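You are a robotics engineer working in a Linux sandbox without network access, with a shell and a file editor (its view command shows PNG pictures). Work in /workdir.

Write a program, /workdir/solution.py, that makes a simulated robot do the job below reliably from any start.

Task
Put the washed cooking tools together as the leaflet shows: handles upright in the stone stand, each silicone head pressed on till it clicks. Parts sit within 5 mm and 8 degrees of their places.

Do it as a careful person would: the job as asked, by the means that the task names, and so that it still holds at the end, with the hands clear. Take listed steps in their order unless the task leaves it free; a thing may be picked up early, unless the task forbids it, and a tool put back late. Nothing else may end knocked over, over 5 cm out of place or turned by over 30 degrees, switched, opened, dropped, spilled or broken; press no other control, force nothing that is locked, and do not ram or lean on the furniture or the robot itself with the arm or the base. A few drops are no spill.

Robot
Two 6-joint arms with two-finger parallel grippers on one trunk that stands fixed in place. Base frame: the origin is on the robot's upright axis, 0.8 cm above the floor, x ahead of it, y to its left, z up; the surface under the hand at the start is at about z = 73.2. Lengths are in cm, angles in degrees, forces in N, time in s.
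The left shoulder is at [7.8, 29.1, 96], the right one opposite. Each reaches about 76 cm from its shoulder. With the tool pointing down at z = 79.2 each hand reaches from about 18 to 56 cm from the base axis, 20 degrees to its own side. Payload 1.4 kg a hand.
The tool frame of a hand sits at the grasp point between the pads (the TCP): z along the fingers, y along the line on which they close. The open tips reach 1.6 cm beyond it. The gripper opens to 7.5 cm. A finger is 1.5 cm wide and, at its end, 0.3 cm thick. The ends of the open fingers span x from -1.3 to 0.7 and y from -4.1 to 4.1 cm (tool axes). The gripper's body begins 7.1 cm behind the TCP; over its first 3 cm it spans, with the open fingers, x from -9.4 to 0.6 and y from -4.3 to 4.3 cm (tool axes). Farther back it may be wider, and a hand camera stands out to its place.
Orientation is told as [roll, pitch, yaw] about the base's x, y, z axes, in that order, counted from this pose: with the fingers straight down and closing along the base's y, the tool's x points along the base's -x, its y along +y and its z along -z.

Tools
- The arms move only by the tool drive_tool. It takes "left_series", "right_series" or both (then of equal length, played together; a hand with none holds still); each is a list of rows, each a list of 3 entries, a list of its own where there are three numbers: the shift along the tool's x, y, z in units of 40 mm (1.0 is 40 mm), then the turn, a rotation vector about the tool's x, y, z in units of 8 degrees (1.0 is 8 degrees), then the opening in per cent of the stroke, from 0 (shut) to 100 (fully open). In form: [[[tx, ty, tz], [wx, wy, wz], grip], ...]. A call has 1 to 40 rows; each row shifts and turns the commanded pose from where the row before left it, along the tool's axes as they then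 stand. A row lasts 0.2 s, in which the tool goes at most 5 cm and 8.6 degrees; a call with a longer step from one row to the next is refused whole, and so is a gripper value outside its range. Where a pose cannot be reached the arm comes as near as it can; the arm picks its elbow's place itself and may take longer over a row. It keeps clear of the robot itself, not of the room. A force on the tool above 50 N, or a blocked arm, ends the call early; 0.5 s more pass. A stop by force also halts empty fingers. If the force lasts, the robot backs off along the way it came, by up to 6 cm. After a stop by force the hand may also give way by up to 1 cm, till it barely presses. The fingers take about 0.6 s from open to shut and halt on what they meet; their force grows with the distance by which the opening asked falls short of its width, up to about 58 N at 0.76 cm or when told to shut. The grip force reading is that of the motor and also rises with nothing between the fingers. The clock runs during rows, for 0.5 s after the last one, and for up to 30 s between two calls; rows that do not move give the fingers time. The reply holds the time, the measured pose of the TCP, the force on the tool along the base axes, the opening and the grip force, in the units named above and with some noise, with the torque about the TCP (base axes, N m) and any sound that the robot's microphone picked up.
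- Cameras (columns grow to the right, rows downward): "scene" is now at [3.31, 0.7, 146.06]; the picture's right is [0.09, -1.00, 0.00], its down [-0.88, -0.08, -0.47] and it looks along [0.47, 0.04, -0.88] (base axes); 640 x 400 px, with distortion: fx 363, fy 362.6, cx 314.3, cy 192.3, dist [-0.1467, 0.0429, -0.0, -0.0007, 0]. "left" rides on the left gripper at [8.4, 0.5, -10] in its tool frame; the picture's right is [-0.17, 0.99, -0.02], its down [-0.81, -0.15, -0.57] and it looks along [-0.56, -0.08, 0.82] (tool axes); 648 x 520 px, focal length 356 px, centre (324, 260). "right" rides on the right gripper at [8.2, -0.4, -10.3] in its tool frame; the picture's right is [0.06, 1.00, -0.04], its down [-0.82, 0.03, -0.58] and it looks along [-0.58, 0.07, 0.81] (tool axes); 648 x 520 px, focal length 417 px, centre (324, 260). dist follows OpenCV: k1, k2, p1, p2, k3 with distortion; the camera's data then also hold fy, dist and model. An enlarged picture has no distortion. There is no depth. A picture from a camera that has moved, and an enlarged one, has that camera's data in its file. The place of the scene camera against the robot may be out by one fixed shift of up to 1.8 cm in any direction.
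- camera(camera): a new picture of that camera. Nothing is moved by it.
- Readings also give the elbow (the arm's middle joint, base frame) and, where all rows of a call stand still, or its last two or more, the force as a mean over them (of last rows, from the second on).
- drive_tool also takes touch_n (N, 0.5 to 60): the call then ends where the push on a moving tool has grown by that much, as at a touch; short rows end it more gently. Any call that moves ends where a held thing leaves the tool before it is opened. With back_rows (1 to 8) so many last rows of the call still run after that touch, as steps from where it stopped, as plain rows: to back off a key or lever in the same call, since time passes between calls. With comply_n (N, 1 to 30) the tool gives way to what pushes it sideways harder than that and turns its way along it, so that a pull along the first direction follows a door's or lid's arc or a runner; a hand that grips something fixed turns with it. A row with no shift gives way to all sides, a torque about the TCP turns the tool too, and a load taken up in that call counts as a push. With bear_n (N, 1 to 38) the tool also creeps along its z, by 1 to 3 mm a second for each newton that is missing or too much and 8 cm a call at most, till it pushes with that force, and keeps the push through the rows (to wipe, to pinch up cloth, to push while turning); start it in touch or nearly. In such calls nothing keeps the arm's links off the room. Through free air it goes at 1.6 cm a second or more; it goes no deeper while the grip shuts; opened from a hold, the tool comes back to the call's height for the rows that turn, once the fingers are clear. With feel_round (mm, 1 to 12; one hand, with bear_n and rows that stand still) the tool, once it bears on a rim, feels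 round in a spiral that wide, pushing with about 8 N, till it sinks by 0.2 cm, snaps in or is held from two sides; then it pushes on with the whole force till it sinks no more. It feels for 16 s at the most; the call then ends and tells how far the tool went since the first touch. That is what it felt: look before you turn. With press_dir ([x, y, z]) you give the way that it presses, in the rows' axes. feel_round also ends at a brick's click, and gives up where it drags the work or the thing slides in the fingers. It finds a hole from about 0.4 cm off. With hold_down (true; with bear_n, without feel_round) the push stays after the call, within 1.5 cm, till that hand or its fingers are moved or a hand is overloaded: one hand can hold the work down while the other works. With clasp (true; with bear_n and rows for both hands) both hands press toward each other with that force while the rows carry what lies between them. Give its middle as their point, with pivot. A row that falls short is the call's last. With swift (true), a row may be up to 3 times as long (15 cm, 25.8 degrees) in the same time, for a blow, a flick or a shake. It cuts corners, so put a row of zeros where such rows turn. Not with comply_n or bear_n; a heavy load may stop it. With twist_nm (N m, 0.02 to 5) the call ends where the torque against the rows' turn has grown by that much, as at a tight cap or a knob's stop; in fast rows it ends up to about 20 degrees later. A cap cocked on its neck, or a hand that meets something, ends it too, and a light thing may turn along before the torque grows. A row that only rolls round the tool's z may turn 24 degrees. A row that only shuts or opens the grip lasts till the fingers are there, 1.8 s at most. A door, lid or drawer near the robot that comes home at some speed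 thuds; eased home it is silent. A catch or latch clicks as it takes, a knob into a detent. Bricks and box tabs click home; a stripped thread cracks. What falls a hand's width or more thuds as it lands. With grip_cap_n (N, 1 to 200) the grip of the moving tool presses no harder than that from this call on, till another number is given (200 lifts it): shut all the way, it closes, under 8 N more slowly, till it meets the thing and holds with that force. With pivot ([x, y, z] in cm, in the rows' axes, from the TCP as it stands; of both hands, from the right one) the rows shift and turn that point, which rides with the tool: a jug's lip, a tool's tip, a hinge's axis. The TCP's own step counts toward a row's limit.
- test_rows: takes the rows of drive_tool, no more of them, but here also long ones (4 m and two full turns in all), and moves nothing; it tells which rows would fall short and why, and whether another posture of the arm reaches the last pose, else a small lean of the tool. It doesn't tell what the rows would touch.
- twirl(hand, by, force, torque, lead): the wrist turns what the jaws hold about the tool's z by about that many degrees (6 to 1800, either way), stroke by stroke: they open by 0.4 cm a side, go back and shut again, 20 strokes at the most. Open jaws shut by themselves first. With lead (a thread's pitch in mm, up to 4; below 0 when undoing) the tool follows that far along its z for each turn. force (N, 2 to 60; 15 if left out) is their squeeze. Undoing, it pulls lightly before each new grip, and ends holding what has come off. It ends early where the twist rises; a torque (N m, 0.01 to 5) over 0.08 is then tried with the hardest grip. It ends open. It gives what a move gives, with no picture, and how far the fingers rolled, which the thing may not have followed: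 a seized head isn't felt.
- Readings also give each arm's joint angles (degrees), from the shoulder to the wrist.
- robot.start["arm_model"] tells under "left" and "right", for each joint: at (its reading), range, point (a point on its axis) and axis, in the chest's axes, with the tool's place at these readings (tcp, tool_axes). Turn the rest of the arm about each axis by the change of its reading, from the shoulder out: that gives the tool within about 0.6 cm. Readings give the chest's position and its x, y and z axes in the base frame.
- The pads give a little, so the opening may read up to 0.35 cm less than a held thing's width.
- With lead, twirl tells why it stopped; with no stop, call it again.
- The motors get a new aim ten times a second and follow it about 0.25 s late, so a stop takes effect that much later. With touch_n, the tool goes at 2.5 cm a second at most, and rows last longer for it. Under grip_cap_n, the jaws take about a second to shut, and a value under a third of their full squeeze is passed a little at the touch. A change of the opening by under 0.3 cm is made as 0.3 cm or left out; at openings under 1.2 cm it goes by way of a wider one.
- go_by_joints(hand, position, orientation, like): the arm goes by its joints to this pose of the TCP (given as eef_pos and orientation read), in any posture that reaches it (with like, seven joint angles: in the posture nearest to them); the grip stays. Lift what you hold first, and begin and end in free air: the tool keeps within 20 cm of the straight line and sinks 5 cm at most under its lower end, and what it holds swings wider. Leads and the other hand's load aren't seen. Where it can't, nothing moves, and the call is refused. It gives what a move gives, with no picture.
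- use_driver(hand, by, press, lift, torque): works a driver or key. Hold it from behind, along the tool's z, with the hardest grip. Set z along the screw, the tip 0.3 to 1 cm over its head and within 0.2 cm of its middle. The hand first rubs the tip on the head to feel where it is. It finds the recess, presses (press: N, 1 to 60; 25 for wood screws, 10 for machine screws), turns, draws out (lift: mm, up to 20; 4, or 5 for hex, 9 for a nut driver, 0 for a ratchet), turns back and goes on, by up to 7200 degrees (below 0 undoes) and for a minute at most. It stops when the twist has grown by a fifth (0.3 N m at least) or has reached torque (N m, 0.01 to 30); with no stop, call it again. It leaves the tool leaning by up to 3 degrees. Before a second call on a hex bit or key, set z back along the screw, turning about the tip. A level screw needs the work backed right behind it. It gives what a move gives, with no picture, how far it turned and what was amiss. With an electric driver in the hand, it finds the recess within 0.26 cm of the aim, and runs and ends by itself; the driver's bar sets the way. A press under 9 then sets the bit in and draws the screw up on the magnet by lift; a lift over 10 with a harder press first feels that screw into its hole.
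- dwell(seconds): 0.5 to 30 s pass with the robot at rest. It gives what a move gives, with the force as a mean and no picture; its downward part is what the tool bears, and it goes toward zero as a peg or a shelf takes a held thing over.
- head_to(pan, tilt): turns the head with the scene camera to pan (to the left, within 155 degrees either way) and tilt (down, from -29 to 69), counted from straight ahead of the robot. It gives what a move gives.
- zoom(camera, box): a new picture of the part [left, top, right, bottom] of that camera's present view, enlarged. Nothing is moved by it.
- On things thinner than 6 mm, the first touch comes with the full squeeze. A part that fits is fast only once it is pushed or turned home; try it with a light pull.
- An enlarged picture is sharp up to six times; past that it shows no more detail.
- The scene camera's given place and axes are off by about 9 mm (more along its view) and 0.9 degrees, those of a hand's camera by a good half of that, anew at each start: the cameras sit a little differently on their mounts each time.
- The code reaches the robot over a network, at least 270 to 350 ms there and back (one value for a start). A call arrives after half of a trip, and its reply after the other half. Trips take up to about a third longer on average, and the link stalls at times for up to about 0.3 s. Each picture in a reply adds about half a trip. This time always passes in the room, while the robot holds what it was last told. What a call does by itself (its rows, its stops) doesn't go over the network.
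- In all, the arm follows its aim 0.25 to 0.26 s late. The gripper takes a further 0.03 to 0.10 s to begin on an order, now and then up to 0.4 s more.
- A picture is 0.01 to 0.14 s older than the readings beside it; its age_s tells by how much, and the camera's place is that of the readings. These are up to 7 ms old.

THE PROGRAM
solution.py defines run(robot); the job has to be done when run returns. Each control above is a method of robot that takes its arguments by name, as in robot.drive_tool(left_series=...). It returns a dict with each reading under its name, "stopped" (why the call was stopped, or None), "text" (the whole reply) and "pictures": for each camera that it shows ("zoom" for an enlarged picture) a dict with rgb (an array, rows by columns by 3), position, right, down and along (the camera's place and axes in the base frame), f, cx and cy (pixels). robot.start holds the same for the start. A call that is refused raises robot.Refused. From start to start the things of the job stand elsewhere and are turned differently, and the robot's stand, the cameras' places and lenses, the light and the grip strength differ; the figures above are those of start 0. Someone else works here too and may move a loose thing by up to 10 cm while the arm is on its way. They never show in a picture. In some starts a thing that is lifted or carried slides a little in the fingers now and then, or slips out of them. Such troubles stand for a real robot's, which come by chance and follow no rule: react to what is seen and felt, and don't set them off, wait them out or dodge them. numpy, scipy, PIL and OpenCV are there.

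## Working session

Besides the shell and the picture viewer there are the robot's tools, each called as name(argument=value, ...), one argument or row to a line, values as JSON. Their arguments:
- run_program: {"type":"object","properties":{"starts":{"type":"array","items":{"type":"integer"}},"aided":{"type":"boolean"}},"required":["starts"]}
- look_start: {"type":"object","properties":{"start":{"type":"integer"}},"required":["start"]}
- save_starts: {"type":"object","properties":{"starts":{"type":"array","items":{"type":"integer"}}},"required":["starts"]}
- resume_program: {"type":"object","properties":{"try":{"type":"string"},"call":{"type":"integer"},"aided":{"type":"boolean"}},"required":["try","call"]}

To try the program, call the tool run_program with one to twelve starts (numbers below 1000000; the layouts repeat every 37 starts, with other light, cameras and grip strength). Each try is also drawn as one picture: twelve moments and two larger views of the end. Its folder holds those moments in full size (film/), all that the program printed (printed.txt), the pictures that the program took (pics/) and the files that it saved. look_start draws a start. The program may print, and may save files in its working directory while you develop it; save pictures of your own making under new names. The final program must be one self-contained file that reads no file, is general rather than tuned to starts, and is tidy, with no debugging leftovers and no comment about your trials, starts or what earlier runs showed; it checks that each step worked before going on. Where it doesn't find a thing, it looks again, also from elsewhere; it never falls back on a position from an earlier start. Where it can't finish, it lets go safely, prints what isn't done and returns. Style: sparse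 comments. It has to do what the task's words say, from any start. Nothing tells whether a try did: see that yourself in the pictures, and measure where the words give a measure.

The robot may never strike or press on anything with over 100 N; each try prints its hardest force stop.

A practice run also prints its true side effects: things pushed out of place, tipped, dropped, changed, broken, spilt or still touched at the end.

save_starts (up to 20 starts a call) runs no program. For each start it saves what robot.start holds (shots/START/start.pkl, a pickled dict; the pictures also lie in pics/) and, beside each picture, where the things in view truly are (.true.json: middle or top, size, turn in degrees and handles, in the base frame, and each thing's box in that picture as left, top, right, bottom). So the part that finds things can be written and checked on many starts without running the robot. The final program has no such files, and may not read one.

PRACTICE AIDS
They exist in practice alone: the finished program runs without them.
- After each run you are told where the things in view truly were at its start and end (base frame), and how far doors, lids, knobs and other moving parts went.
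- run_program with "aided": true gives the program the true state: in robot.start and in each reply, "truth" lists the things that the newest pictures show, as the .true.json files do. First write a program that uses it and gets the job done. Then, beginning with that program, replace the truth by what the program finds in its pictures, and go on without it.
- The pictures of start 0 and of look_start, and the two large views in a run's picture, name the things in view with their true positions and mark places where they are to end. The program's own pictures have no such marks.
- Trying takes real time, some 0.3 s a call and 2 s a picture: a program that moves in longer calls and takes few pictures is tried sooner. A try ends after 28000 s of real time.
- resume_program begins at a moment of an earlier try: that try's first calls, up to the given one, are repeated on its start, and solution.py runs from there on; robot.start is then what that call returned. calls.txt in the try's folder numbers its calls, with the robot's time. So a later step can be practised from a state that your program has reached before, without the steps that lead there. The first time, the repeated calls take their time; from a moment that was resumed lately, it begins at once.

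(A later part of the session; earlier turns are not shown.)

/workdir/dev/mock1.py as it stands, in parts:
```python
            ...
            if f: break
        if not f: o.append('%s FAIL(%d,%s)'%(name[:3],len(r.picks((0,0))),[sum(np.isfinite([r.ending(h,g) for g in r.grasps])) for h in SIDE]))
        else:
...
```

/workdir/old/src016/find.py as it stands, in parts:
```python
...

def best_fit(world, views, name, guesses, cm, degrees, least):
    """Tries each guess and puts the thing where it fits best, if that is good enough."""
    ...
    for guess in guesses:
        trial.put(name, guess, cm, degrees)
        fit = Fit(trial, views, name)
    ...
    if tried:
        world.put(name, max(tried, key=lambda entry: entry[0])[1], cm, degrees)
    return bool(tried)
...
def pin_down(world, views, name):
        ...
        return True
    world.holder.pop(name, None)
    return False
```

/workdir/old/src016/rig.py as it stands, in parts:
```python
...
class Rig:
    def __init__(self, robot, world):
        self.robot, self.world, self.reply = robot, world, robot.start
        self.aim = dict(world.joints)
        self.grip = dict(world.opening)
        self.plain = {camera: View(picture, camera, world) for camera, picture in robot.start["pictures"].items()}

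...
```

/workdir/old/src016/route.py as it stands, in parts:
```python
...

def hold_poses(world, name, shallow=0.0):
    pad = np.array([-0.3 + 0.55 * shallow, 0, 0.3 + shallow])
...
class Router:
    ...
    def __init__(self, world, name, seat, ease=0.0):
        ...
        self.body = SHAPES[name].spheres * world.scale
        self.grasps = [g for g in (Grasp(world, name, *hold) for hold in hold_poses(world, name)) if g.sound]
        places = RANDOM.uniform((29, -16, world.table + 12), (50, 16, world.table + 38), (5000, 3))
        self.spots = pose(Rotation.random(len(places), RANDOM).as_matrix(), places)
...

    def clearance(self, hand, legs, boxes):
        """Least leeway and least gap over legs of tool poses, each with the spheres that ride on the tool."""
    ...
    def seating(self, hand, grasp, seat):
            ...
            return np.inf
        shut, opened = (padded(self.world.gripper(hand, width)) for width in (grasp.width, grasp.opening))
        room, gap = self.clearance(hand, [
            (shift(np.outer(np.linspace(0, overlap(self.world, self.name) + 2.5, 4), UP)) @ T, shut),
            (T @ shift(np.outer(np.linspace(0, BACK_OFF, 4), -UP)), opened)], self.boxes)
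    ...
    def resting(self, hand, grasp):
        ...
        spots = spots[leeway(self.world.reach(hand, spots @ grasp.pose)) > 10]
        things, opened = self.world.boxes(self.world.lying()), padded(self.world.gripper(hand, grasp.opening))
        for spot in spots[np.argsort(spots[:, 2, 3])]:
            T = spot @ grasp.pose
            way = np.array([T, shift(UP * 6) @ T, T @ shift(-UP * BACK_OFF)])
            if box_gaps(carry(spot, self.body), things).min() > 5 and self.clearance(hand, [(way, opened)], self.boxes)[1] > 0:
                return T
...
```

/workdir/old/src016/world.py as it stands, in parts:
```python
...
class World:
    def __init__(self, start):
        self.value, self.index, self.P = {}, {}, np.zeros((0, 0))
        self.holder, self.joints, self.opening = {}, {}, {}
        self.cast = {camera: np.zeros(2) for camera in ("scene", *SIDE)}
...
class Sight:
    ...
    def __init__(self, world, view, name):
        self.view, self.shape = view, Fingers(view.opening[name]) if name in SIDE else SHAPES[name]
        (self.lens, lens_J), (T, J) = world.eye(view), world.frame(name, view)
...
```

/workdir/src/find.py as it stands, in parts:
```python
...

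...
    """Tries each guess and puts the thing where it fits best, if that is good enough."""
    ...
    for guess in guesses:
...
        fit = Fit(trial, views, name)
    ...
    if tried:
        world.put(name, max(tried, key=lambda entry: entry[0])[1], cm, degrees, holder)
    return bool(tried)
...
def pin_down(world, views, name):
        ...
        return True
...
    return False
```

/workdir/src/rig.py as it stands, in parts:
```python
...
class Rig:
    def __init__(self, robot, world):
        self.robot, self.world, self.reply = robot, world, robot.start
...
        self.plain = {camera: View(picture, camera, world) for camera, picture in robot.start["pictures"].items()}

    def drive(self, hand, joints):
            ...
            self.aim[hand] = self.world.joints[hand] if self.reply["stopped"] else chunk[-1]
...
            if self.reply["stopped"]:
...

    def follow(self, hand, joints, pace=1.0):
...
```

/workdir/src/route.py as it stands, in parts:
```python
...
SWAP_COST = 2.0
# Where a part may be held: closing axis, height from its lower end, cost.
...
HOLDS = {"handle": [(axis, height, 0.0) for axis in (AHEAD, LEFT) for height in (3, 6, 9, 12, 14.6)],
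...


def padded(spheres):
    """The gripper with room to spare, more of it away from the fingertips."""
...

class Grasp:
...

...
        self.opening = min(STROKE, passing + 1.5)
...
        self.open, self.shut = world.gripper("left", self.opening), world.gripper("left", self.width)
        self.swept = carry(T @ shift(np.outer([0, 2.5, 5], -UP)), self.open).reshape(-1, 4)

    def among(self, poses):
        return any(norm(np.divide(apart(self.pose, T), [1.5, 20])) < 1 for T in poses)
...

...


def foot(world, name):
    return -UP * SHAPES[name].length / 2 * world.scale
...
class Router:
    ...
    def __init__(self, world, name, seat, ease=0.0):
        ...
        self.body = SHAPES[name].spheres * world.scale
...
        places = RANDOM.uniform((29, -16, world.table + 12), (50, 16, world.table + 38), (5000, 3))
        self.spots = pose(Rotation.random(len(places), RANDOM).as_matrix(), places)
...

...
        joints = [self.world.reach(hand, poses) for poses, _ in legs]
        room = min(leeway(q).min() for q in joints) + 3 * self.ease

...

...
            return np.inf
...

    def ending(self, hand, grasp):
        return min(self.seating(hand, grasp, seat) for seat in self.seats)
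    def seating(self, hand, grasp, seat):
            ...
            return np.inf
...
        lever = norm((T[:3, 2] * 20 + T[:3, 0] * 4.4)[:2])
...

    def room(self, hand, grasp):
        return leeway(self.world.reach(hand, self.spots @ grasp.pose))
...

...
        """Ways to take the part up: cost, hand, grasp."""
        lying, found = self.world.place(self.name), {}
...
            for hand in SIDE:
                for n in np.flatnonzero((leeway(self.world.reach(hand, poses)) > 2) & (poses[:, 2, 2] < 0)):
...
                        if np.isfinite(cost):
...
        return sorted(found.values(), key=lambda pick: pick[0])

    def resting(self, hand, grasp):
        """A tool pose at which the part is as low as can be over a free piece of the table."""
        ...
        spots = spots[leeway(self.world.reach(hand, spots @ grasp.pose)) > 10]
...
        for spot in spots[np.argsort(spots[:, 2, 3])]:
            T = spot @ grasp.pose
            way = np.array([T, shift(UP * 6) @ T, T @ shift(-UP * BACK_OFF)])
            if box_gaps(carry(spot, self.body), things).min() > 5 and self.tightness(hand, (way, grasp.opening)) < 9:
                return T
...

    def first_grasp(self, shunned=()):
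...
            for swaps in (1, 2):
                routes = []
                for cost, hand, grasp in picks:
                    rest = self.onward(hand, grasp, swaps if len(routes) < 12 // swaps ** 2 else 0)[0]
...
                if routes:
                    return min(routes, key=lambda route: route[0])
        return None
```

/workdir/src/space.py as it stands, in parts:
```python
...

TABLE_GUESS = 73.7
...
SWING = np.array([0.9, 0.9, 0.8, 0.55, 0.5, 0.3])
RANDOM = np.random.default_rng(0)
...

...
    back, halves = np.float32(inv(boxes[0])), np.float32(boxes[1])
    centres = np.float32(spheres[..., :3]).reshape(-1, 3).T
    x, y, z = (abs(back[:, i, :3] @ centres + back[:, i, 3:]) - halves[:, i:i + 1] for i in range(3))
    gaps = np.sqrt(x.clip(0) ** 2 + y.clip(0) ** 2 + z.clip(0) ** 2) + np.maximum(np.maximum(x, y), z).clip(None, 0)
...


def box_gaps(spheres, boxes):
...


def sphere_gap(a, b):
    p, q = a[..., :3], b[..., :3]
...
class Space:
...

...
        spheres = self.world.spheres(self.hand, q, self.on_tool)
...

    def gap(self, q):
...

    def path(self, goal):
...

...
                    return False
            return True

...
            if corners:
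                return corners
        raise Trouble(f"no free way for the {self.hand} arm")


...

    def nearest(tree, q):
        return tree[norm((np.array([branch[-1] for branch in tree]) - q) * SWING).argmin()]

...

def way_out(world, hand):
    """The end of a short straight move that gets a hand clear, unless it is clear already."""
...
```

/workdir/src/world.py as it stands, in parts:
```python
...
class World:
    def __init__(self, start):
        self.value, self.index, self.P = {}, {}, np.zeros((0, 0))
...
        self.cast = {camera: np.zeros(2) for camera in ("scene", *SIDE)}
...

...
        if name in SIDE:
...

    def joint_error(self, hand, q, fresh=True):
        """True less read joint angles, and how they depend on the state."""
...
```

```bash
cd /workdir && rm -rf old/src016 && cp -r src old/src016 && python - <<'E'
import sys;sys.path.insert(0,'dev')
from ed import *
cut('src/space.py','def box_gaps','def sphere_gap','''def box_distances(spheres, boxes):
    """Distance from each box to each sphere."""
    back, halves = np.float32(inv(boxes[0])), np.float32(boxes[1])
    centres = np.float32(spheres[..., :3]).reshape(-1, 3).T
    x, y, z = (abs(back[:, i, :3] @ centres + back[:, i, 3:]) - halves[:, i:i + 1] for i in range(3))
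    gaps = np.sqrt(x.clip(0) ** 2 + y.clip(0) ** 2 + z.clip(0) ** 2) + np.maximum(np.maximum(x, y), z).clip(None, 0)
    return gaps.reshape(len(halves), *spheres.shape[:-1]) - spheres[..., 3]


def box_gaps(spheres, boxes):
    return box_distances(spheres, boxes).min(0, initial=99)


''')
cut('src/space.py','    def gap(self, q):','def way_out','''    def gaps(self, q):
        """One gap for each obstacle, along the first axis."""
        spheres = self.world.spheres(self.hand, q, self.on_tool)
        gaps = [*box_distances(spheres[..., 2:, :], self.boxes).min(-1),
                sphere_gap(spheres[..., :10, :], spheres[..., len(LINK_RADII):, :])]
        return np.array(gaps if self.other is None else gaps + [sphere_gap(spheres, self.other)])

    def gap(self, q):
        return self.gaps(q).min(0)

    def path(self, goal):
        """Corners of a free way in joint space; it comes near an obstacle only where one of its ends does."""
        ends = np.array([self.world.joints[self.hand], goal])
        tight = self.gaps(ends)
        tight = tight - 0.2 * abs(tight).clip(0.1, 3)

        def passes(a, b, slope):
            line = np.linspace(a, b, int(norm((b - a) * SWING) / 1.2) + 2)
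            for q in (line[len(line) // 8::len(line) // 4 + 1], line):
                away = (norm((q[:, None] - ends) * SWING) - 4).clip(0)
                if (self.gaps(q) < (tight[:, None] + slope * away).min(-1).clip(None, MARGIN)).any():
                    return False
            return True

        for slope in (0.3, 0.12, 0.03):
            test = functools.partial(passes, slope=slope)
            corners = list(ends) if test(*ends) else connect(ends, test)
            if corners:
                return corners
        raise Trouble(f"no free way for the {self.hand} arm")


def connect(ends, passes):
    """Grows two trees toward each other."""
    low = np.maximum(ends.min(0) - [30, 35, 35, 70, 70, 70], LIMITS[:, 0] + 9)
    high = np.minimum(ends.max(0) + [30, 25, 25, 70, 70, 70], LIMITS[:, 1] - 9)
    trees = [[[end]] for end in ends]

    def nearest(tree, q):
        return tree[norm((np.array([branch[-1] for branch in tree]) - q) * SWING).argmin()]

    for n in range(700):
        q = RANDOM.uniform(low, high)
        branch = nearest(trees[n % 2], q)
        q = branch[-1] + (q - branch[-1]) * min(1, RANDOM.uniform(4, 25) / norm((q - branch[-1]) * SWING))
        if passes(branch[-1], q):
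            trees[n % 2].append(branch + [q])
            rest = nearest(trees[1 - n % 2], q)
            if passes(q, rest[-1]):
                return shortened((branch + [q] + rest[::-1])[::1 - 2 * (n % 2)], passes)
    return None


def shortened(corners, passes):
    for _ in range(3):
        fine = [q for a, b in zip(corners, corners[1:]) for q in np.linspace(a, b, 4)[1:]]
        corners = corners[:1]
        while fine:
            n = next((n for n in range(len(fine) - 1, 0, -1) if passes(corners[-1], fine[n])), 0)
            corners, fine = corners + [fine[n]], fine[n + 1:]
        corners.reverse()
    return corners[::-1]


''')
sub('src/space.py','TABLE_GUESS = 73.7\n','TABLE_GUESS = 73.7\nMARGIN = 3.0\n')

# squash
sub('src/world.py',"self.holder, self.joints, self.opening = {}, {}, {}","self.holder, self.joints, self.opening, self.gripped = {}, {}, {}, {}")
sub('src/world.py','''    def joint_error(self''','''    def shape(self, name, view):
        """What a hand or thing looks like in a view: silicone gives in the grip."""
        if name in SIDE:
            return Fingers(view.opening[name])
        shape, hand = copy.copy(SHAPES[name]), self.holder[name]
        if name in HEADS and hand in SIDE:
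            squash = np.clip(1 - (view.opening[hand] + 0.13) / (0.97 * self.gripped[hand]), 0, 1 / 3)
            shape.vertices = shape.vertices * (1 - squash * self.value[name][1, :3] ** 2)
        return shape

    def joint_error(self''')
sub('src/world.py',"view, Fingers(view.opening[name]) if name in SIDE else SHAPES[name]","view, world.shape(name, view)")
sub('src/find.py','''def best_fit(world, views, name, guesses, cm, degrees, least):''','''def best_fit(world, views, name, guesses, cm, degrees, least, holder=None):''')
sub('src/find.py',"trial.put(name, guess, cm, degrees)","trial.put(name, guess, cm, degrees, holder)")
sub('src/find.py',"key=lambda entry: entry[0])[1], cm, degrees)","key=lambda entry: entry[0])[1], cm, degrees, holder)")
sub('src/world.py','''    def lying(self):''','''    def forget(self, name):
        for rider in [thing for thing, holder in self.holder.items() if holder == name]:
            self.forget(rider)
        self.holder.pop(name, None)

    def lying(self):''')
sub('src/find.py',"    world.holder.pop(name, None)\n","    world.forget(name)\n")

# sounds and knocks
sub('src/rig.py','''        self.aim = dict(world.joints)
        self.grip = dict(world.opening)
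''','''        self.aim, self.grip, self.snaps = dict(world.joints), dict(world.opening), 0
''')
sub('src/rig.py','''            if self.reply["stopped"]:
                raise Trouble(f"the {hand} arm was stopped: {self.reply['stopped']}")
''','''            self.snaps += any(sound in str(self.reply.get("heard")) for sound in ("snap", "click"))
            if self.reply["stopped"]:
                raise Trouble(self.reply["stopped"].split(";")[0])
            if "leant on" in self.reply["text"]:
                raise Trouble(f"the {hand} arm has touched something")
''')

cut('src/route.py','# Where a part may be held','def padded','''# Where a part may be held: closing axis, height from its lower end, cost.
HEAD_HOLDS = [(AHEAD, 0.85, 0.0), (LEFT, 1.2, 0.1), (LEFT, 5.7, 0.5), (LEFT, 6.7, 0.5), (LEFT, 7.7, 0.8)]
HOLDS = {"handle": [(axis, height, 0.0) for axis in (AHEAD, LEFT) for height in (3, 6, 9, 12, 14.6)],
         "pink": HEAD_HOLDS + [(AHEAD, 6.0, 1.6)],
         "green": HEAD_HOLDS + [(AHEAD, 5.7, 3.0)],
         "yellow": HEAD_HOLDS + [(AHEAD, 4.7, 0.3), (AHEAD, 6.0, 0.5), (AHEAD, 7.3, 1.1)],
         "blue": HEAD_HOLDS + [(AHEAD, 3.9, 0.2), (AHEAD, 6.4, 0.6), (AHEAD, 7.4, 0.8)]}
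# Degrees by which the hand may come askew to a lying part, about its length and about the vertical.
SKEWS = sorted(itertools.product((0, 8, -8), (0, 15, -15, 28, -28, 40, -40)), key=lambda skew: norm(np.array(skew)))


''')
cut('src/route.py','class Grasp','    def among','''class Grasp:
    """A tool pose in a part's frame, with the width that it grips and the opening that it needs on entry."""

    def __init__(self, world, name, T, cost=0.0, entry=None):
        self.pose, self.cost, self.entry = T, cost, T if entry is None else entry
        x, y, z = np.moveaxis(apply(inv([self.pose, self.entry]), SHAPES[name].skin * world.scale), -1, 0)
        back, spare = np.interp(-z, -FINGER[:, 0], FINGER[:, 2], right=-9.4), np.array([[0], [0.6]])
        self.width, passing = 2 * (abs(y) * (z < 1.3 + spare) * (x < 0.7 + spare) * (x > back - spare)).max(1)
        at_pads = 2 * (abs(y) * (np.hypot(x, z - 0.6) < 1.1))[0].max()
        self.opening = min(STROKE, passing + 1.5)
        self.sound = self.width < at_pads + 0.15 and passing < STROKE - 0.8 and not ((z < -5.5) & (x < 2)).any()
        self.open, self.shut = world.gripper("left", self.opening), world.gripper("left", self.width)
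        self.swept = carry(T @ shift(np.outer([0, 2.5, 5], -UP)), self.open).reshape(-1, 4)

''')
cut('src/route.py','def hold_poses','def foot','''def holds(world, name, shallow=0.0):
    """Tool poses in the part's frame, the points that they grip, and their costs."""
    axes, heights, costs, leans, flips = map(np.array, zip(*(
        (*hold, lean, [flip]) for hold in HOLDS[SHAPES[name].colour] for lean in range(-180, 180, 15) for flip in (1, -1))))
    ways, spots = turn(axes, leans) @ -UP, np.outer(heights, UP) * world.scale + foot(world, name)
    R = np.stack([np.cross(flips * axes, ways), flips * axes, ways], -1)
    return pose(R, spots - R @ [-0.3 + 0.55 * shallow, 0, 0.3 + shallow]), spots, costs


''')
sub('src/route.py','''        self.grasps = [g for g in (Grasp(world, name, *hold) for hold in hold_poses(world, name)) if g.sound]
        places = RANDOM.uniform((29,''','''        self.grasps = [g for g in (Grasp(world, name, T, cost) for T, _, cost in zip(*holds(world, name))) if g.sound]
        places = RANDOM.uniform((29,''')
cut('src/route.py','    def clearance','    def ending','''    def tightness(self, hand, *legs):
        """Cost of coming near the joints' limits and near things, over legs of tool poses, each with its opening."""
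        joints = [self.world.reach(hand, poses) for poses, _ in legs]
        room = min(leeway(q).min() for q in joints) + 3 * self.ease

        def gap(first):
            return min(Space(self.world, hand, self.boxes, padded(self.world.gripper(hand, opening))[first:],
                             alone=True).gap(q).min() for q, (_, opening) in zip(joints, legs))

        if room < 5 or gap(0) < -0.25 * self.ease:
            return np.inf
        return 5 / room + 1.5 / (gap(2 * len(FINGER_SPHERES)) + 0.8)

''')
cut('src/route.py','        shut, opened = (padded(self.world.gripper(hand, width)) for width in (grasp.width, grasp.opening))\n        room, gap = self.clearance(hand, [\n','    def room','''        down = shift(np.outer(np.linspace(0, overlap(self.world, self.name) + 2.5, 4), UP)) @ T
        away = T @ shift(np.outer(np.linspace(0, BACK_OFF, 4), -UP))
        lever = norm((T[:3, 2] * 20 + T[:3, 0] * 4.4)[:2])
        return (1.5 * grasp.cost + lever / 20 + ramp(T[2, 0], -0.2, 0.6)
                + self.tightness(hand, (down, grasp.width), (away, grasp.opening)))

''')
cut('src/route.py','    def picks','    def resting','''    def picks(self, skew):
        """Ways to take the part up: cost, hand, grasp."""
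        lying, found = self.world.place(self.name), {}
        askew = pose(turn(lying[2, :3], skew[1]) @ turn(UP, skew[0]))
        for shallow in (0, 0.2, 0.4, 0.55, 0.7, 0.85):
            aligned, spots, costs = holds(self.world, self.name, shallow)
            entries = shift(spots) @ askew @ shift(-spots) @ aligned
            poses = lying @ entries
            for hand in SIDE:
                for n in np.flatnonzero((leeway(self.world.reach(hand, poses)) > 2) & (poses[:, 2, 2] < 0)):
                    grasp = (hand, n) not in found and Grasp(self.world, self.name, aligned[n], costs[n], entries[n])
                    if grasp and grasp.sound:
                        cost = self.tightness(hand, (poses[n] @ shift(np.outer([0, 1, 3, BACK_OFF], -UP)), grasp.opening),
                                              (shift(np.outer([0, 3, 6], UP)) @ poses[n], grasp.width))
                        if np.isfinite(cost):
                            found[hand, n] = cost + grasp.cost / 2 + 2.5 * shallow ** 3, hand, grasp
        return sorted(found.values(), key=lambda pick: pick[0])

''')
sub('src/route.py','''        things, opened = self.world.boxes(self.world.lying()), padded(self.world.gripper(hand, grasp.opening))
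''','''        things = self.world.boxes(self.world.lying())
''')
sub('src/route.py',"self.clearance(hand, [(way, opened)], self.boxes)[1] > 0:","self.tightness(hand, (way, grasp.opening)) < 9:")
cut('src/route.py','    def first_grasp',None,'''    def first_grasp(self, shunned=()):
        """Cost, hand and grasp with which the cheapest route begins."""
        for skew in SKEWS if self.world.place(self.name)[2, 2] < 0.7 else SKEWS[:1]:
            picks = [pick for pick in self.picks(skew) if not pick[2].among(shunned)]
            for swaps in (1, 2):
                routes = []
                for cost, hand, grasp in picks:
                    rest = self.onward(hand, grasp, swaps if len(routes) < 12 // swaps ** 2 else 0)[0]
                    routes += [(cost + rest + norm(np.array(skew)) / 20, hand, grasp)] * bool(np.isfinite(rest))
                if routes:
                    return min(routes, key=lambda route: route[0])
        return None
''')
sub('dev/mock1.py',"len(r.picks())","len(r.picks((0,0)))")
E
export OMP_NUM_THREADS=1; (python dev/mock1.py 0 1 2 3 4 5 6 7 8 9 > view/m1.txt 2>&1 &  python dev/mock1.py 10 11 12 13 14 15 16 17 18 19 > view/m2.txt 2>&1; wait); cat view/m1.txt view/m2.txt
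```

```text
0 4s h 3.5 L:w9.5/75d | h 4.0 L:w6.3/90d>t12.0/45d | h 3.1 L:w14.9/90d | h 2.8 L:w14.9/90d | p 7.0 R:t6.7/15d>w6.0/90d | g 2.9 R:t5.7/45d | y 2.1 R:w1.0/75d | b 5.5 R:w0.7/75u>w3.9/60d
1 5s h 4.2 L:w8.8/75u>w14.6/30d | h 4.3 L:w2.8/75u>w14.6/30d | h 4.3 L:w2.8/75u>w14.6/30d | h 4.4 L:w6.2/105d>w14.6/30d | p 4.5 R:w6.0/30d | g 2.9 L:t6.7/45d | y 6.2 R:w4.7/75u>t7.7/45d | b 2.6 R:w4.4/75d
2 6s h 4.2 L:w6.3/90d>w12.0/45d | h 4.2 L:w3.3/90d>w14.6/30d | h 3.9 L:w3.3/90d>w14.6/30d | h 4.0 L:w3.3/90d>w14.6/15d | p 4.8 R:t7.7/60d | g 2.5 L:t6.7/45d | y 2.5 R:w1.0/90d | b 2.8 R:w4.1/90d
3 5s h 4.2 L:w6.3/90d>t14.6/60d | h 4.0 L:w3.3/90d>t14.6/45d | h 3.8 L:w6.3/90d>t14.6/30d | h 4.0 L:w6.3/90d>t14.6/15d | p 4.8 R:t5.7/30u>w0.8/90d | g 2.8 L:t5.7/30d | y 6.2 R:w4.3/90u>t6.7/30d | b 3.0 R:w0.9/60u
4 5s h 4.6 L:w3.3/90d>w14.6/45d | h 4.4 L:w6.3/90d>w14.6/45d | h 4.3 L:w3.3/90d>w14.6/45d | h 4.4 L:w3.3/90d>w14.6/45d | p 5.1 R:w6.0/60d | g 6.3 L:w6.1/60d>w0.9/75d | y 4.3 R:w0.7/90u>t5.7/30d | b 2.8 R:w4.3/75d
5 6s h 4.6 L:w3.3/90d>w14.6/60d | h 4.8 L:w3.4/90d>w14.6/45d | h 4.5 L:w9.3/90d>w14.6/45d | h 4.1 L:w3.3/90d>w14.6/30d | p 7.0 L:t8.3/75d>w0.8/90d | g 2.1 L:t5.7/30d | y 4.3 R:w0.7/75u>t6.7/30d | b 2.8 R:w4.2/90d
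6 26s h 4.2 L:w3.3/90d>t14.6/60d | h 4.6 L:w8.7/90u>t12.0/45d | h 4.0 L:w11.7/90u>t14.6/30d | h 4.1 L:w11.7/90u>t14.6/30d | p 10.3 L:t6.3/60d>w0.8/150d>w6.0/30d | g! 9.5 R:t5.7/15d>w0.8/90d>t7.7/60d | y 5.0 R:w0.8/75u>w6.0/30d | b 4.4 R:w6.8/75d
7 5s h 3.3 L:w14.9/90d | h 4.3 L:w5.7/90u>t14.6/30d | h 3.9 L:w8.7/90u>t14.6/15d | h 3.9 L:w8.7/90u>t14.6/15d | p 2.5 R:t6.7/45d | g 2.2 R:t5.7/30d | y 7.7 R:w4.3/90u>w7.3/90d | b 4.9 R:w0.7/90u>w6.4/30d
8 4s h 4.4 L:w3.3/90d>w12.0/45d | h 3.9 L:w3.3/90d>t12.0/45d | h 3.9 L:w6.3/90d>w14.6/30d | h 4.0 L:w3.3/90d>w14.6/15d | p 6.0 R:w6.2/60d | g 3.5 R:t5.7/45d | y 5.6 R:w4.3/90u>t6.7/30d | b 3.8 R:w7.0/75d
9 4s h 3.1 L:w14.9/90d | h 4.3 L:w3.3/90d>t14.6/60d | h 4.4 L:w3.3/90d>w14.6/45d | h 4.2 L:w3.3/90d>w14.6/30d | p 5.2 R:w6.0/30d>w0.8/90d | g 4.5 R:t5.7/30d>w0.8/90d | y 5.4 R:w0.9/60u>w4.7/60d | b 2.3 R:w1.1/90d
10 14s h 3.6 L:w3.3/90d>w14.6/15d | h 3.7 L:w6.3/90d>w14.6/15d | h 3.7 L:w3.3/90d>w14.6/15d | h 3.9 L:w3.3/90d>w14.6/15d | p 4.3 R:w6.0/15d | g! 11.8 R:t5.7/30u>w0.9/165u>w5.7/75d | y 4.5 R:w0.9/105d>t5.7/30d | b 4.6 R:w0.9/90d>t5.7/45d
11 5s h 5.4 L:w8.8/75u>t12.0/45d | h 4.1 L:w3.3/90d>t14.6/30d | h 4.3 L:w8.8/75u>t14.6/15d | h 4.7 L:w11.8/75u>w14.6/30d | p 2.9 R:t6.7/45d | g 2.7 R:t5.7/30d | y 5.2 R:w1.0/105d>w4.7/60d | b 5.7 R:w4.1/90d>w7.4/45d
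12 6s h 4.7 L:w3.3/90d>w12.0/45d | h 4.6 L:w3.3/90d>w14.6/60d | h 3.5 L:w12.3/90d | h 4.5 L:w6.3/90d>w14.6/60d | p 9.5 R:w6.0/30d>t1.2/120d>w6.0/60d | g 2.5 L:t6.7/45d | y 4.9 R:w0.7/90u>t5.7/45d | b 4.5 R:w0.8/75u>w3.9/45d
13 5s h 4.0 L:w3.3/90d>w12.0/30d | h 4.0 L:w3.3/90d>w14.6/30d | h 3.9 L:w3.3/90d>w14.6/15d | h 4.0 L:w3.3/90d>w14.6/15d | p 2.9 R:t5.7/45d | g 2.9 R:t6.7/45d | y 4.7 R:w0.8/120d>t6.7/45d | b 2.4 R:w4.2/75d
14 6s h 4.5 L:w6.3/90d>w12.0/45d | h 4.3 L:w3.3/90d>w14.6/45d | h 4.3 L:w6.3/90d>w14.6/45d | h 4.5 L:w3.3/90d>w14.6/45d | p 9.8 R:t5.7/0d>t1.2/120d>w6.0/60d | g 2.7 L:t6.7/45d | y 4.5 R:w0.7/75u>t5.7/30d | b 2.3 R:w1.0/90d
15 5s h 4.0 L:w3.3/90d>t12.0/45d | h 3.4 L:w9.5/75d | h 3.2 L:w9.5/75d | h 3.8 L:w9.3/90d>t14.6/15d | p 6.7 R:t5.7/30u>t1.2/60u | g 2.5 R:t6.7/45d | y 5.0 R:w0.7/90u>w6.0/30d | b 3.6 R:w1.5/75d
16 5s h 4.2 L:w3.3/90d>w14.6/45d | h 4.1 L:w3.3/90d>w14.6/30d | h 4.1 L:w6.3/90d>w14.6/30d | h 4.0 L:w3.3/90d>w14.6/30d | p 4.7 R:w6.0/45d | g 2.3 L:t5.7/30d | y 2.2 R:w1.0/75d | b 2.9 R:w4.4/75d
17 5s h 4.2 L:w6.3/90d>w14.6/30d | h 4.1 L:w3.3/90d>w14.6/30d | h 4.2 L:w6.3/90d>w14.6/30d | h 4.2 L:w3.3/90d>w14.6/30d | p 4.6 R:w6.0/45d | g 2.4 L:t6.7/45d | y 5.8 R:w1.0/105d>t5.7/30d | b 4.5 R:w1.1/90d>t5.7/30d
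18 5s h 3.9 L:w3.3/90d>t12.0/30d | h 3.8 L:w3.3/90d>t14.6/30d | h 3.6 L:w9.6/75d | h 3.5 L:w9.6/75d | p 2.9 R:t6.7/45d | g 2.2 R:t5.7/30d | y 5.3 R:w0.7/135d>w6.0/45d | b 4.8 R:w0.8/135d>w6.4/45d
19 5s h 2.7 L:w14.9/90d | h 3.1 L:w14.9/90d | h 2.9 L:w12.6/75d | h 2.9 L:w15.2/75d | p 4.1 R:t6.7/45d | g 2.3 R:t5.7/30d | y 5.0 R:w1.0/105d>w6.0/45d | b 4.6 R:w0.9/60u
```

```bash
cd /workdir && export OMP_NUM_THREADS=1; cat > dev/a3.py <<'E'
import sys
sys.path[:0]=['/workdir/src','/workdir/dev']
from mock1 import *
import route
w=mock(0)
for h in (.85,.7,.55):
  for k in (.92,1,1.07):
    w.value['scale'][0]=k;o=[]
    for n in ('pink','green','blue'):
        route.HOLDS[n]=[(AHEAD,h,0)]
        o.append(n+' '+' '.join(sorted({desc(w,n,g).split('/')[1] for g in (Grasp(w,n,T) for T in holds(w,n)[0]) if g.sound and abs(g.pose[2,2])<.8},key=lambda s:(s[-1],int(s[:-1])))))
    print(h,k,' | '.join(o))
E
python dev/a3.py
```

```text
0.85 0.92 pink 90d 105d 120d 135d 60u 75u 90u 105u 120u 135u | green 90d 105d 120d 135d 45u 60u 75u 90u 105u 120u 135u | blue 90d 105d 120d 135d 60u 75u 90u 105u 120u 135u
0.85 1 pink 90d 105d 120d 135d 60u 75u 90u 105u 120u 135u | green 75d 90d 105d 120d 135d 45u 60u 75u 90u 105u 120u 135u | blue 90d 105d 120d 135d 60u 75u 90u 105u 120u 135u
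0.85 1.07 pink 90d 105d 120d 135d 60u 75u 90u 105u 120u 135u | green 75d 90d 105d 120d 135d 45u 60u 75u 90u 105u 120u 135u | blue 90d 105d 120d 135d 60u 75u 90u 105u 120u 135u
0.7 0.92 pink 90d 105d 120d 135d 60u 75u 90u 105u 120u 135u | green 75d 90d 105d 120d 135d 45u 60u 75u 90u 105u 120u 135u | blue 90d 105d 120d 135d 60u 75u 90u 105u 120u 135u
0.7 1 pink 90d 105d 120d 135d 60u 75u 90u 105u 120u 135u | green 75d 90d 105d 120d 135d 45u 60u 75u 90u 105u 120u 135u | blue 90d 105d 120d 135d 60u 75u 90u 105u 120u 135u
0.7 1.07 pink 90d 105d 120d 135d 45u 60u 75u 90u 105u 120u 135u | green 75d 90d 105d 120d 135d 45u 60u 75u 90u 105u 120u 135u | blue 90d 105d 120d 135d 45u 60u 75u 90u 105u 120u 135u
0.55 0.92 pink 90d 105d 120d 135d 60u 75u 90u 105u 120u 135u | green 75d 90d 105d 120d 135d 45u 60u 75u 90u 105u 120u 135u | blue 90d 105d 120d 135d 45u 60u 75u 90u 105u 120u 135u
0.55 1 pink 75d 90d 105d 120d 135d 45u 60u 75u 90u 105u 120u 135u | green 75d 90d 105d 120d 135d 45u 60u 75u 90u 105u 120u 135u | blue 75d 90d 105d 120d 135d 45u 60u 75u 90u 105u 120u 135u
0.55 1.07 pink 75d 90d 105d 120d 135d 45u 60u 75u 90u 105u 120u 135u | green 75d 90d 105d 120d 135d 45u 60u 75u 90u 105u 120u 135u | blue 75d 90d 105d 120d 135d 45u 60u 75u 90u 105u 120u 135u
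```

```bash
cd /workdir && export OMP_NUM_THREADS=1; cat > dev/a3.py <<'E'
import sys
sys.path[:0]=['/workdir/src','/workdir/dev']
from mock1 import *
for s in (0,6,10,12,14):
  w=mock(s);print(s,w.place('stand')[:3,3],w.place('stand')[:2,0],w.scale)
  for i,n in enumerate(HANDLES): w.put(n,seat(w,n,i),.1,.1)
  for i in (0,3):
    r=Router(w,'pink',seat(w,'pink',i))
    for h in SIDE:
        c=sorted((r.ending(h,g),desc(w,'pink',g)) for g in r.grasps)[::2]
        print('  ',i,r.seats[0][:3,3].round(0),h,' '.join('%s:%.1f'%(d,x) for x,d in c[:9] if x<99))
        g=[g for g in r.grasps if desc(w,'pink',g) in('w0.8/90d','w0.9/90d')][0]
        q=max((w.reach(h,S@g.pose) for S in r.seats),key=leeway);print('       ',q.round(0),round(r.ending(h,g),1))
E
python dev/a3.py
```

```text
0 [50.  -0.1 77.5] [-0.19 -0.98] 1.0266666666666666
   0 [52. 11. 95.] left w6.0/30d:3.2 w6.0/45d:3.3 w6.0/60d:3.4 w6.0/75d:3.7 w6.0/90d:4.0
        [ 28.  32. 138. -80. 107.   0.] inf
   0 [52. 11. 95.] right w0.8/90d:1.8 t7.7/60d:3.9 w6.0/75d:3.9 w6.0/90d:4.2
        [ 56.  59.  79. -48. 157.   0.] 1.8
   3 [ 48. -11.  95.] left w0.8/90d:1.7 w6.0/60d:3.5 w6.0/75d:3.7 w6.0/90d:4.0
        [ 56.  47. 105. -62. 135.   0.] 1.7
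   3 [ 48. -11.  95.] right t5.7/45d:1.8 t6.7/45d:1.8 t1.2/75d:1.8 t5.7/60d:1.9 t6.7/60d:1.9 t5.7/30d:1.9 t6.7/75d:2.2 t5.7/75d:2.2 t6.7/30d:2.2
        [ 41.  32. 138. -80. 142.   0.] inf
6 [43.6 13.3 77.9] [-0.28 -0.96] 0.9733333333333333
   0 [46. 23. 95.] left w6.0/30d:3.1 w6.0/15d:3.2 w6.0/45d:3.2 w6.0/60d:3.5 w6.0/75d:3.8
        [  5.  25. 160. -95.  79.  -0.] inf
   0 [46. 23. 95.] right 
        [ 67.  91.  14. -15. 173.   0.] inf
   3 [41.  3. 95.] left t5.7/45d:2.7 w6.0/30d:3.1 w6.0/45d:3.2 w6.0/60d:3.5 t5.7/30u:3.5 t6.7/45u:3.7 w6.0/75d:3.7 t5.7/45u:3.8 w6.0/15d:3.8
        [ 50.  28. 150. -88. 124.   0.] inf
   3 [41.  3. 95.] right t5.7/30d:1.5 t6.7/30d:1.6 t5.7/45d:1.6 t6.7/45d:1.6 t6.7/60d:1.8 t5.7/60d:1.8 t7.7/30d:2.1 t7.7/45d:2.1 t6.7/75d:2.1
        [ 64.  43. 115. -68. 170.   0.] inf
10 [ 36.8 -12.4  78.6] [ 0.21 -0.98] 1.0033333333333334
   0 [35. -2. 96.] left t1.2/75d:1.5 t5.7/30d:1.5 t6.7/30d:1.5 t5.7/45d:1.6 t6.7/45d:1.6 t5.7/60d:1.8 t6.7/60d:1.8 t6.7/75d:2.0 t5.7/75d:2.0
        [ 71.  34. 128. -73. 173.   0.] inf
   0 [35. -2. 96.] right t5.7/30d:1.8 t6.7/30d:2.0 t6.7/45d:2.0 t5.7/45d:2.2 t7.7/45d:2.4 t7.7/30d:2.7 t5.7/15u:3.0 t5.7/30u:3.1 t6.7/30u:3.1
        [ 64.  23. 153. -86. 142.   0.] inf
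   3 [ 39. -23.  96.] left t7.7/60d:3.7
        [ 74.  74.  47. -31. 176.   0.] inf
   3 [ 39. -23.  96.] right w6.0/30d:3.1 w6.0/15d:3.1 w6.0/45d:3.3 w6.0/60d:3.7 w6.0/75d:4.1
        [  12.   16.  177. -103.   90.   -0.] inf
12 [54.2 11.7 78.2] [ 0.57 -0.82] 1.0633333333333332
   0 [48. 21. 97.] left t1.2/75d:1.5 t5.7/30d:1.6 t5.7/45d:1.7 t6.7/30d:1.7 t6.7/45d:1.7 t5.7/60d:1.8 t6.7/60d:1.9 w0.8/90d:1.9 t6.7/75d:2.1
        [ 34.  29. 138. -77. 159.   0.] 1.9
   0 [48. 21. 97.] right w0.8/90d:1.5 w6.0/75d:3.7 w6.0/60d:3.8 w6.0/90d:3.8
        [ 56.  52.  91. -52. 111.   0.] 1.5
   3 [61.  2. 97.] left t7.7/60d:3.7
        [ 42.  63.  68. -41. 167.   0.] inf
   3 [61.  2. 97.] right w6.0/60d:3.5 w6.0/75d:3.6 w6.0/90d:4.3
        [ 29.  47. 101. -58.  84.  -0.] inf
14 [50.8  7.2 78.9] [ 0.83 -0.56] 1.0566666666666666
   0 [41. 14. 97.] left t5.7/30d:1.5 t6.7/30d:1.5 t5.7/45d:1.6 t6.7/45d:1.6 t1.2/75d:1.8 t6.7/60d:1.8 t5.7/60d:1.8 t5.7/15d:1.8 t7.7/30d:2.0
        [ 50.  61.  71. 139. 164. 180.] inf
   0 [41. 14. 97.] right w0.9/90d:1.8 w6.0/45d:3.3 w6.0/60d:3.4 w6.0/75d:3.6 w6.0/90d:3.9
        [ 49.  35. 123. -68.  83.  -0.] 1.8
   3 [60.  1. 97.] left t7.7/60d:3.6
        [  13.   89.   14.  167.   21. -180.] inf
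   3 [60.  1. 97.] right w0.9/90d:1.6 w6.0/60d:3.5 w6.0/75d:3.6 w6.0/90d:3.9
        [ 21.  47.  97. -55.  55.  -0.] 1.6
```

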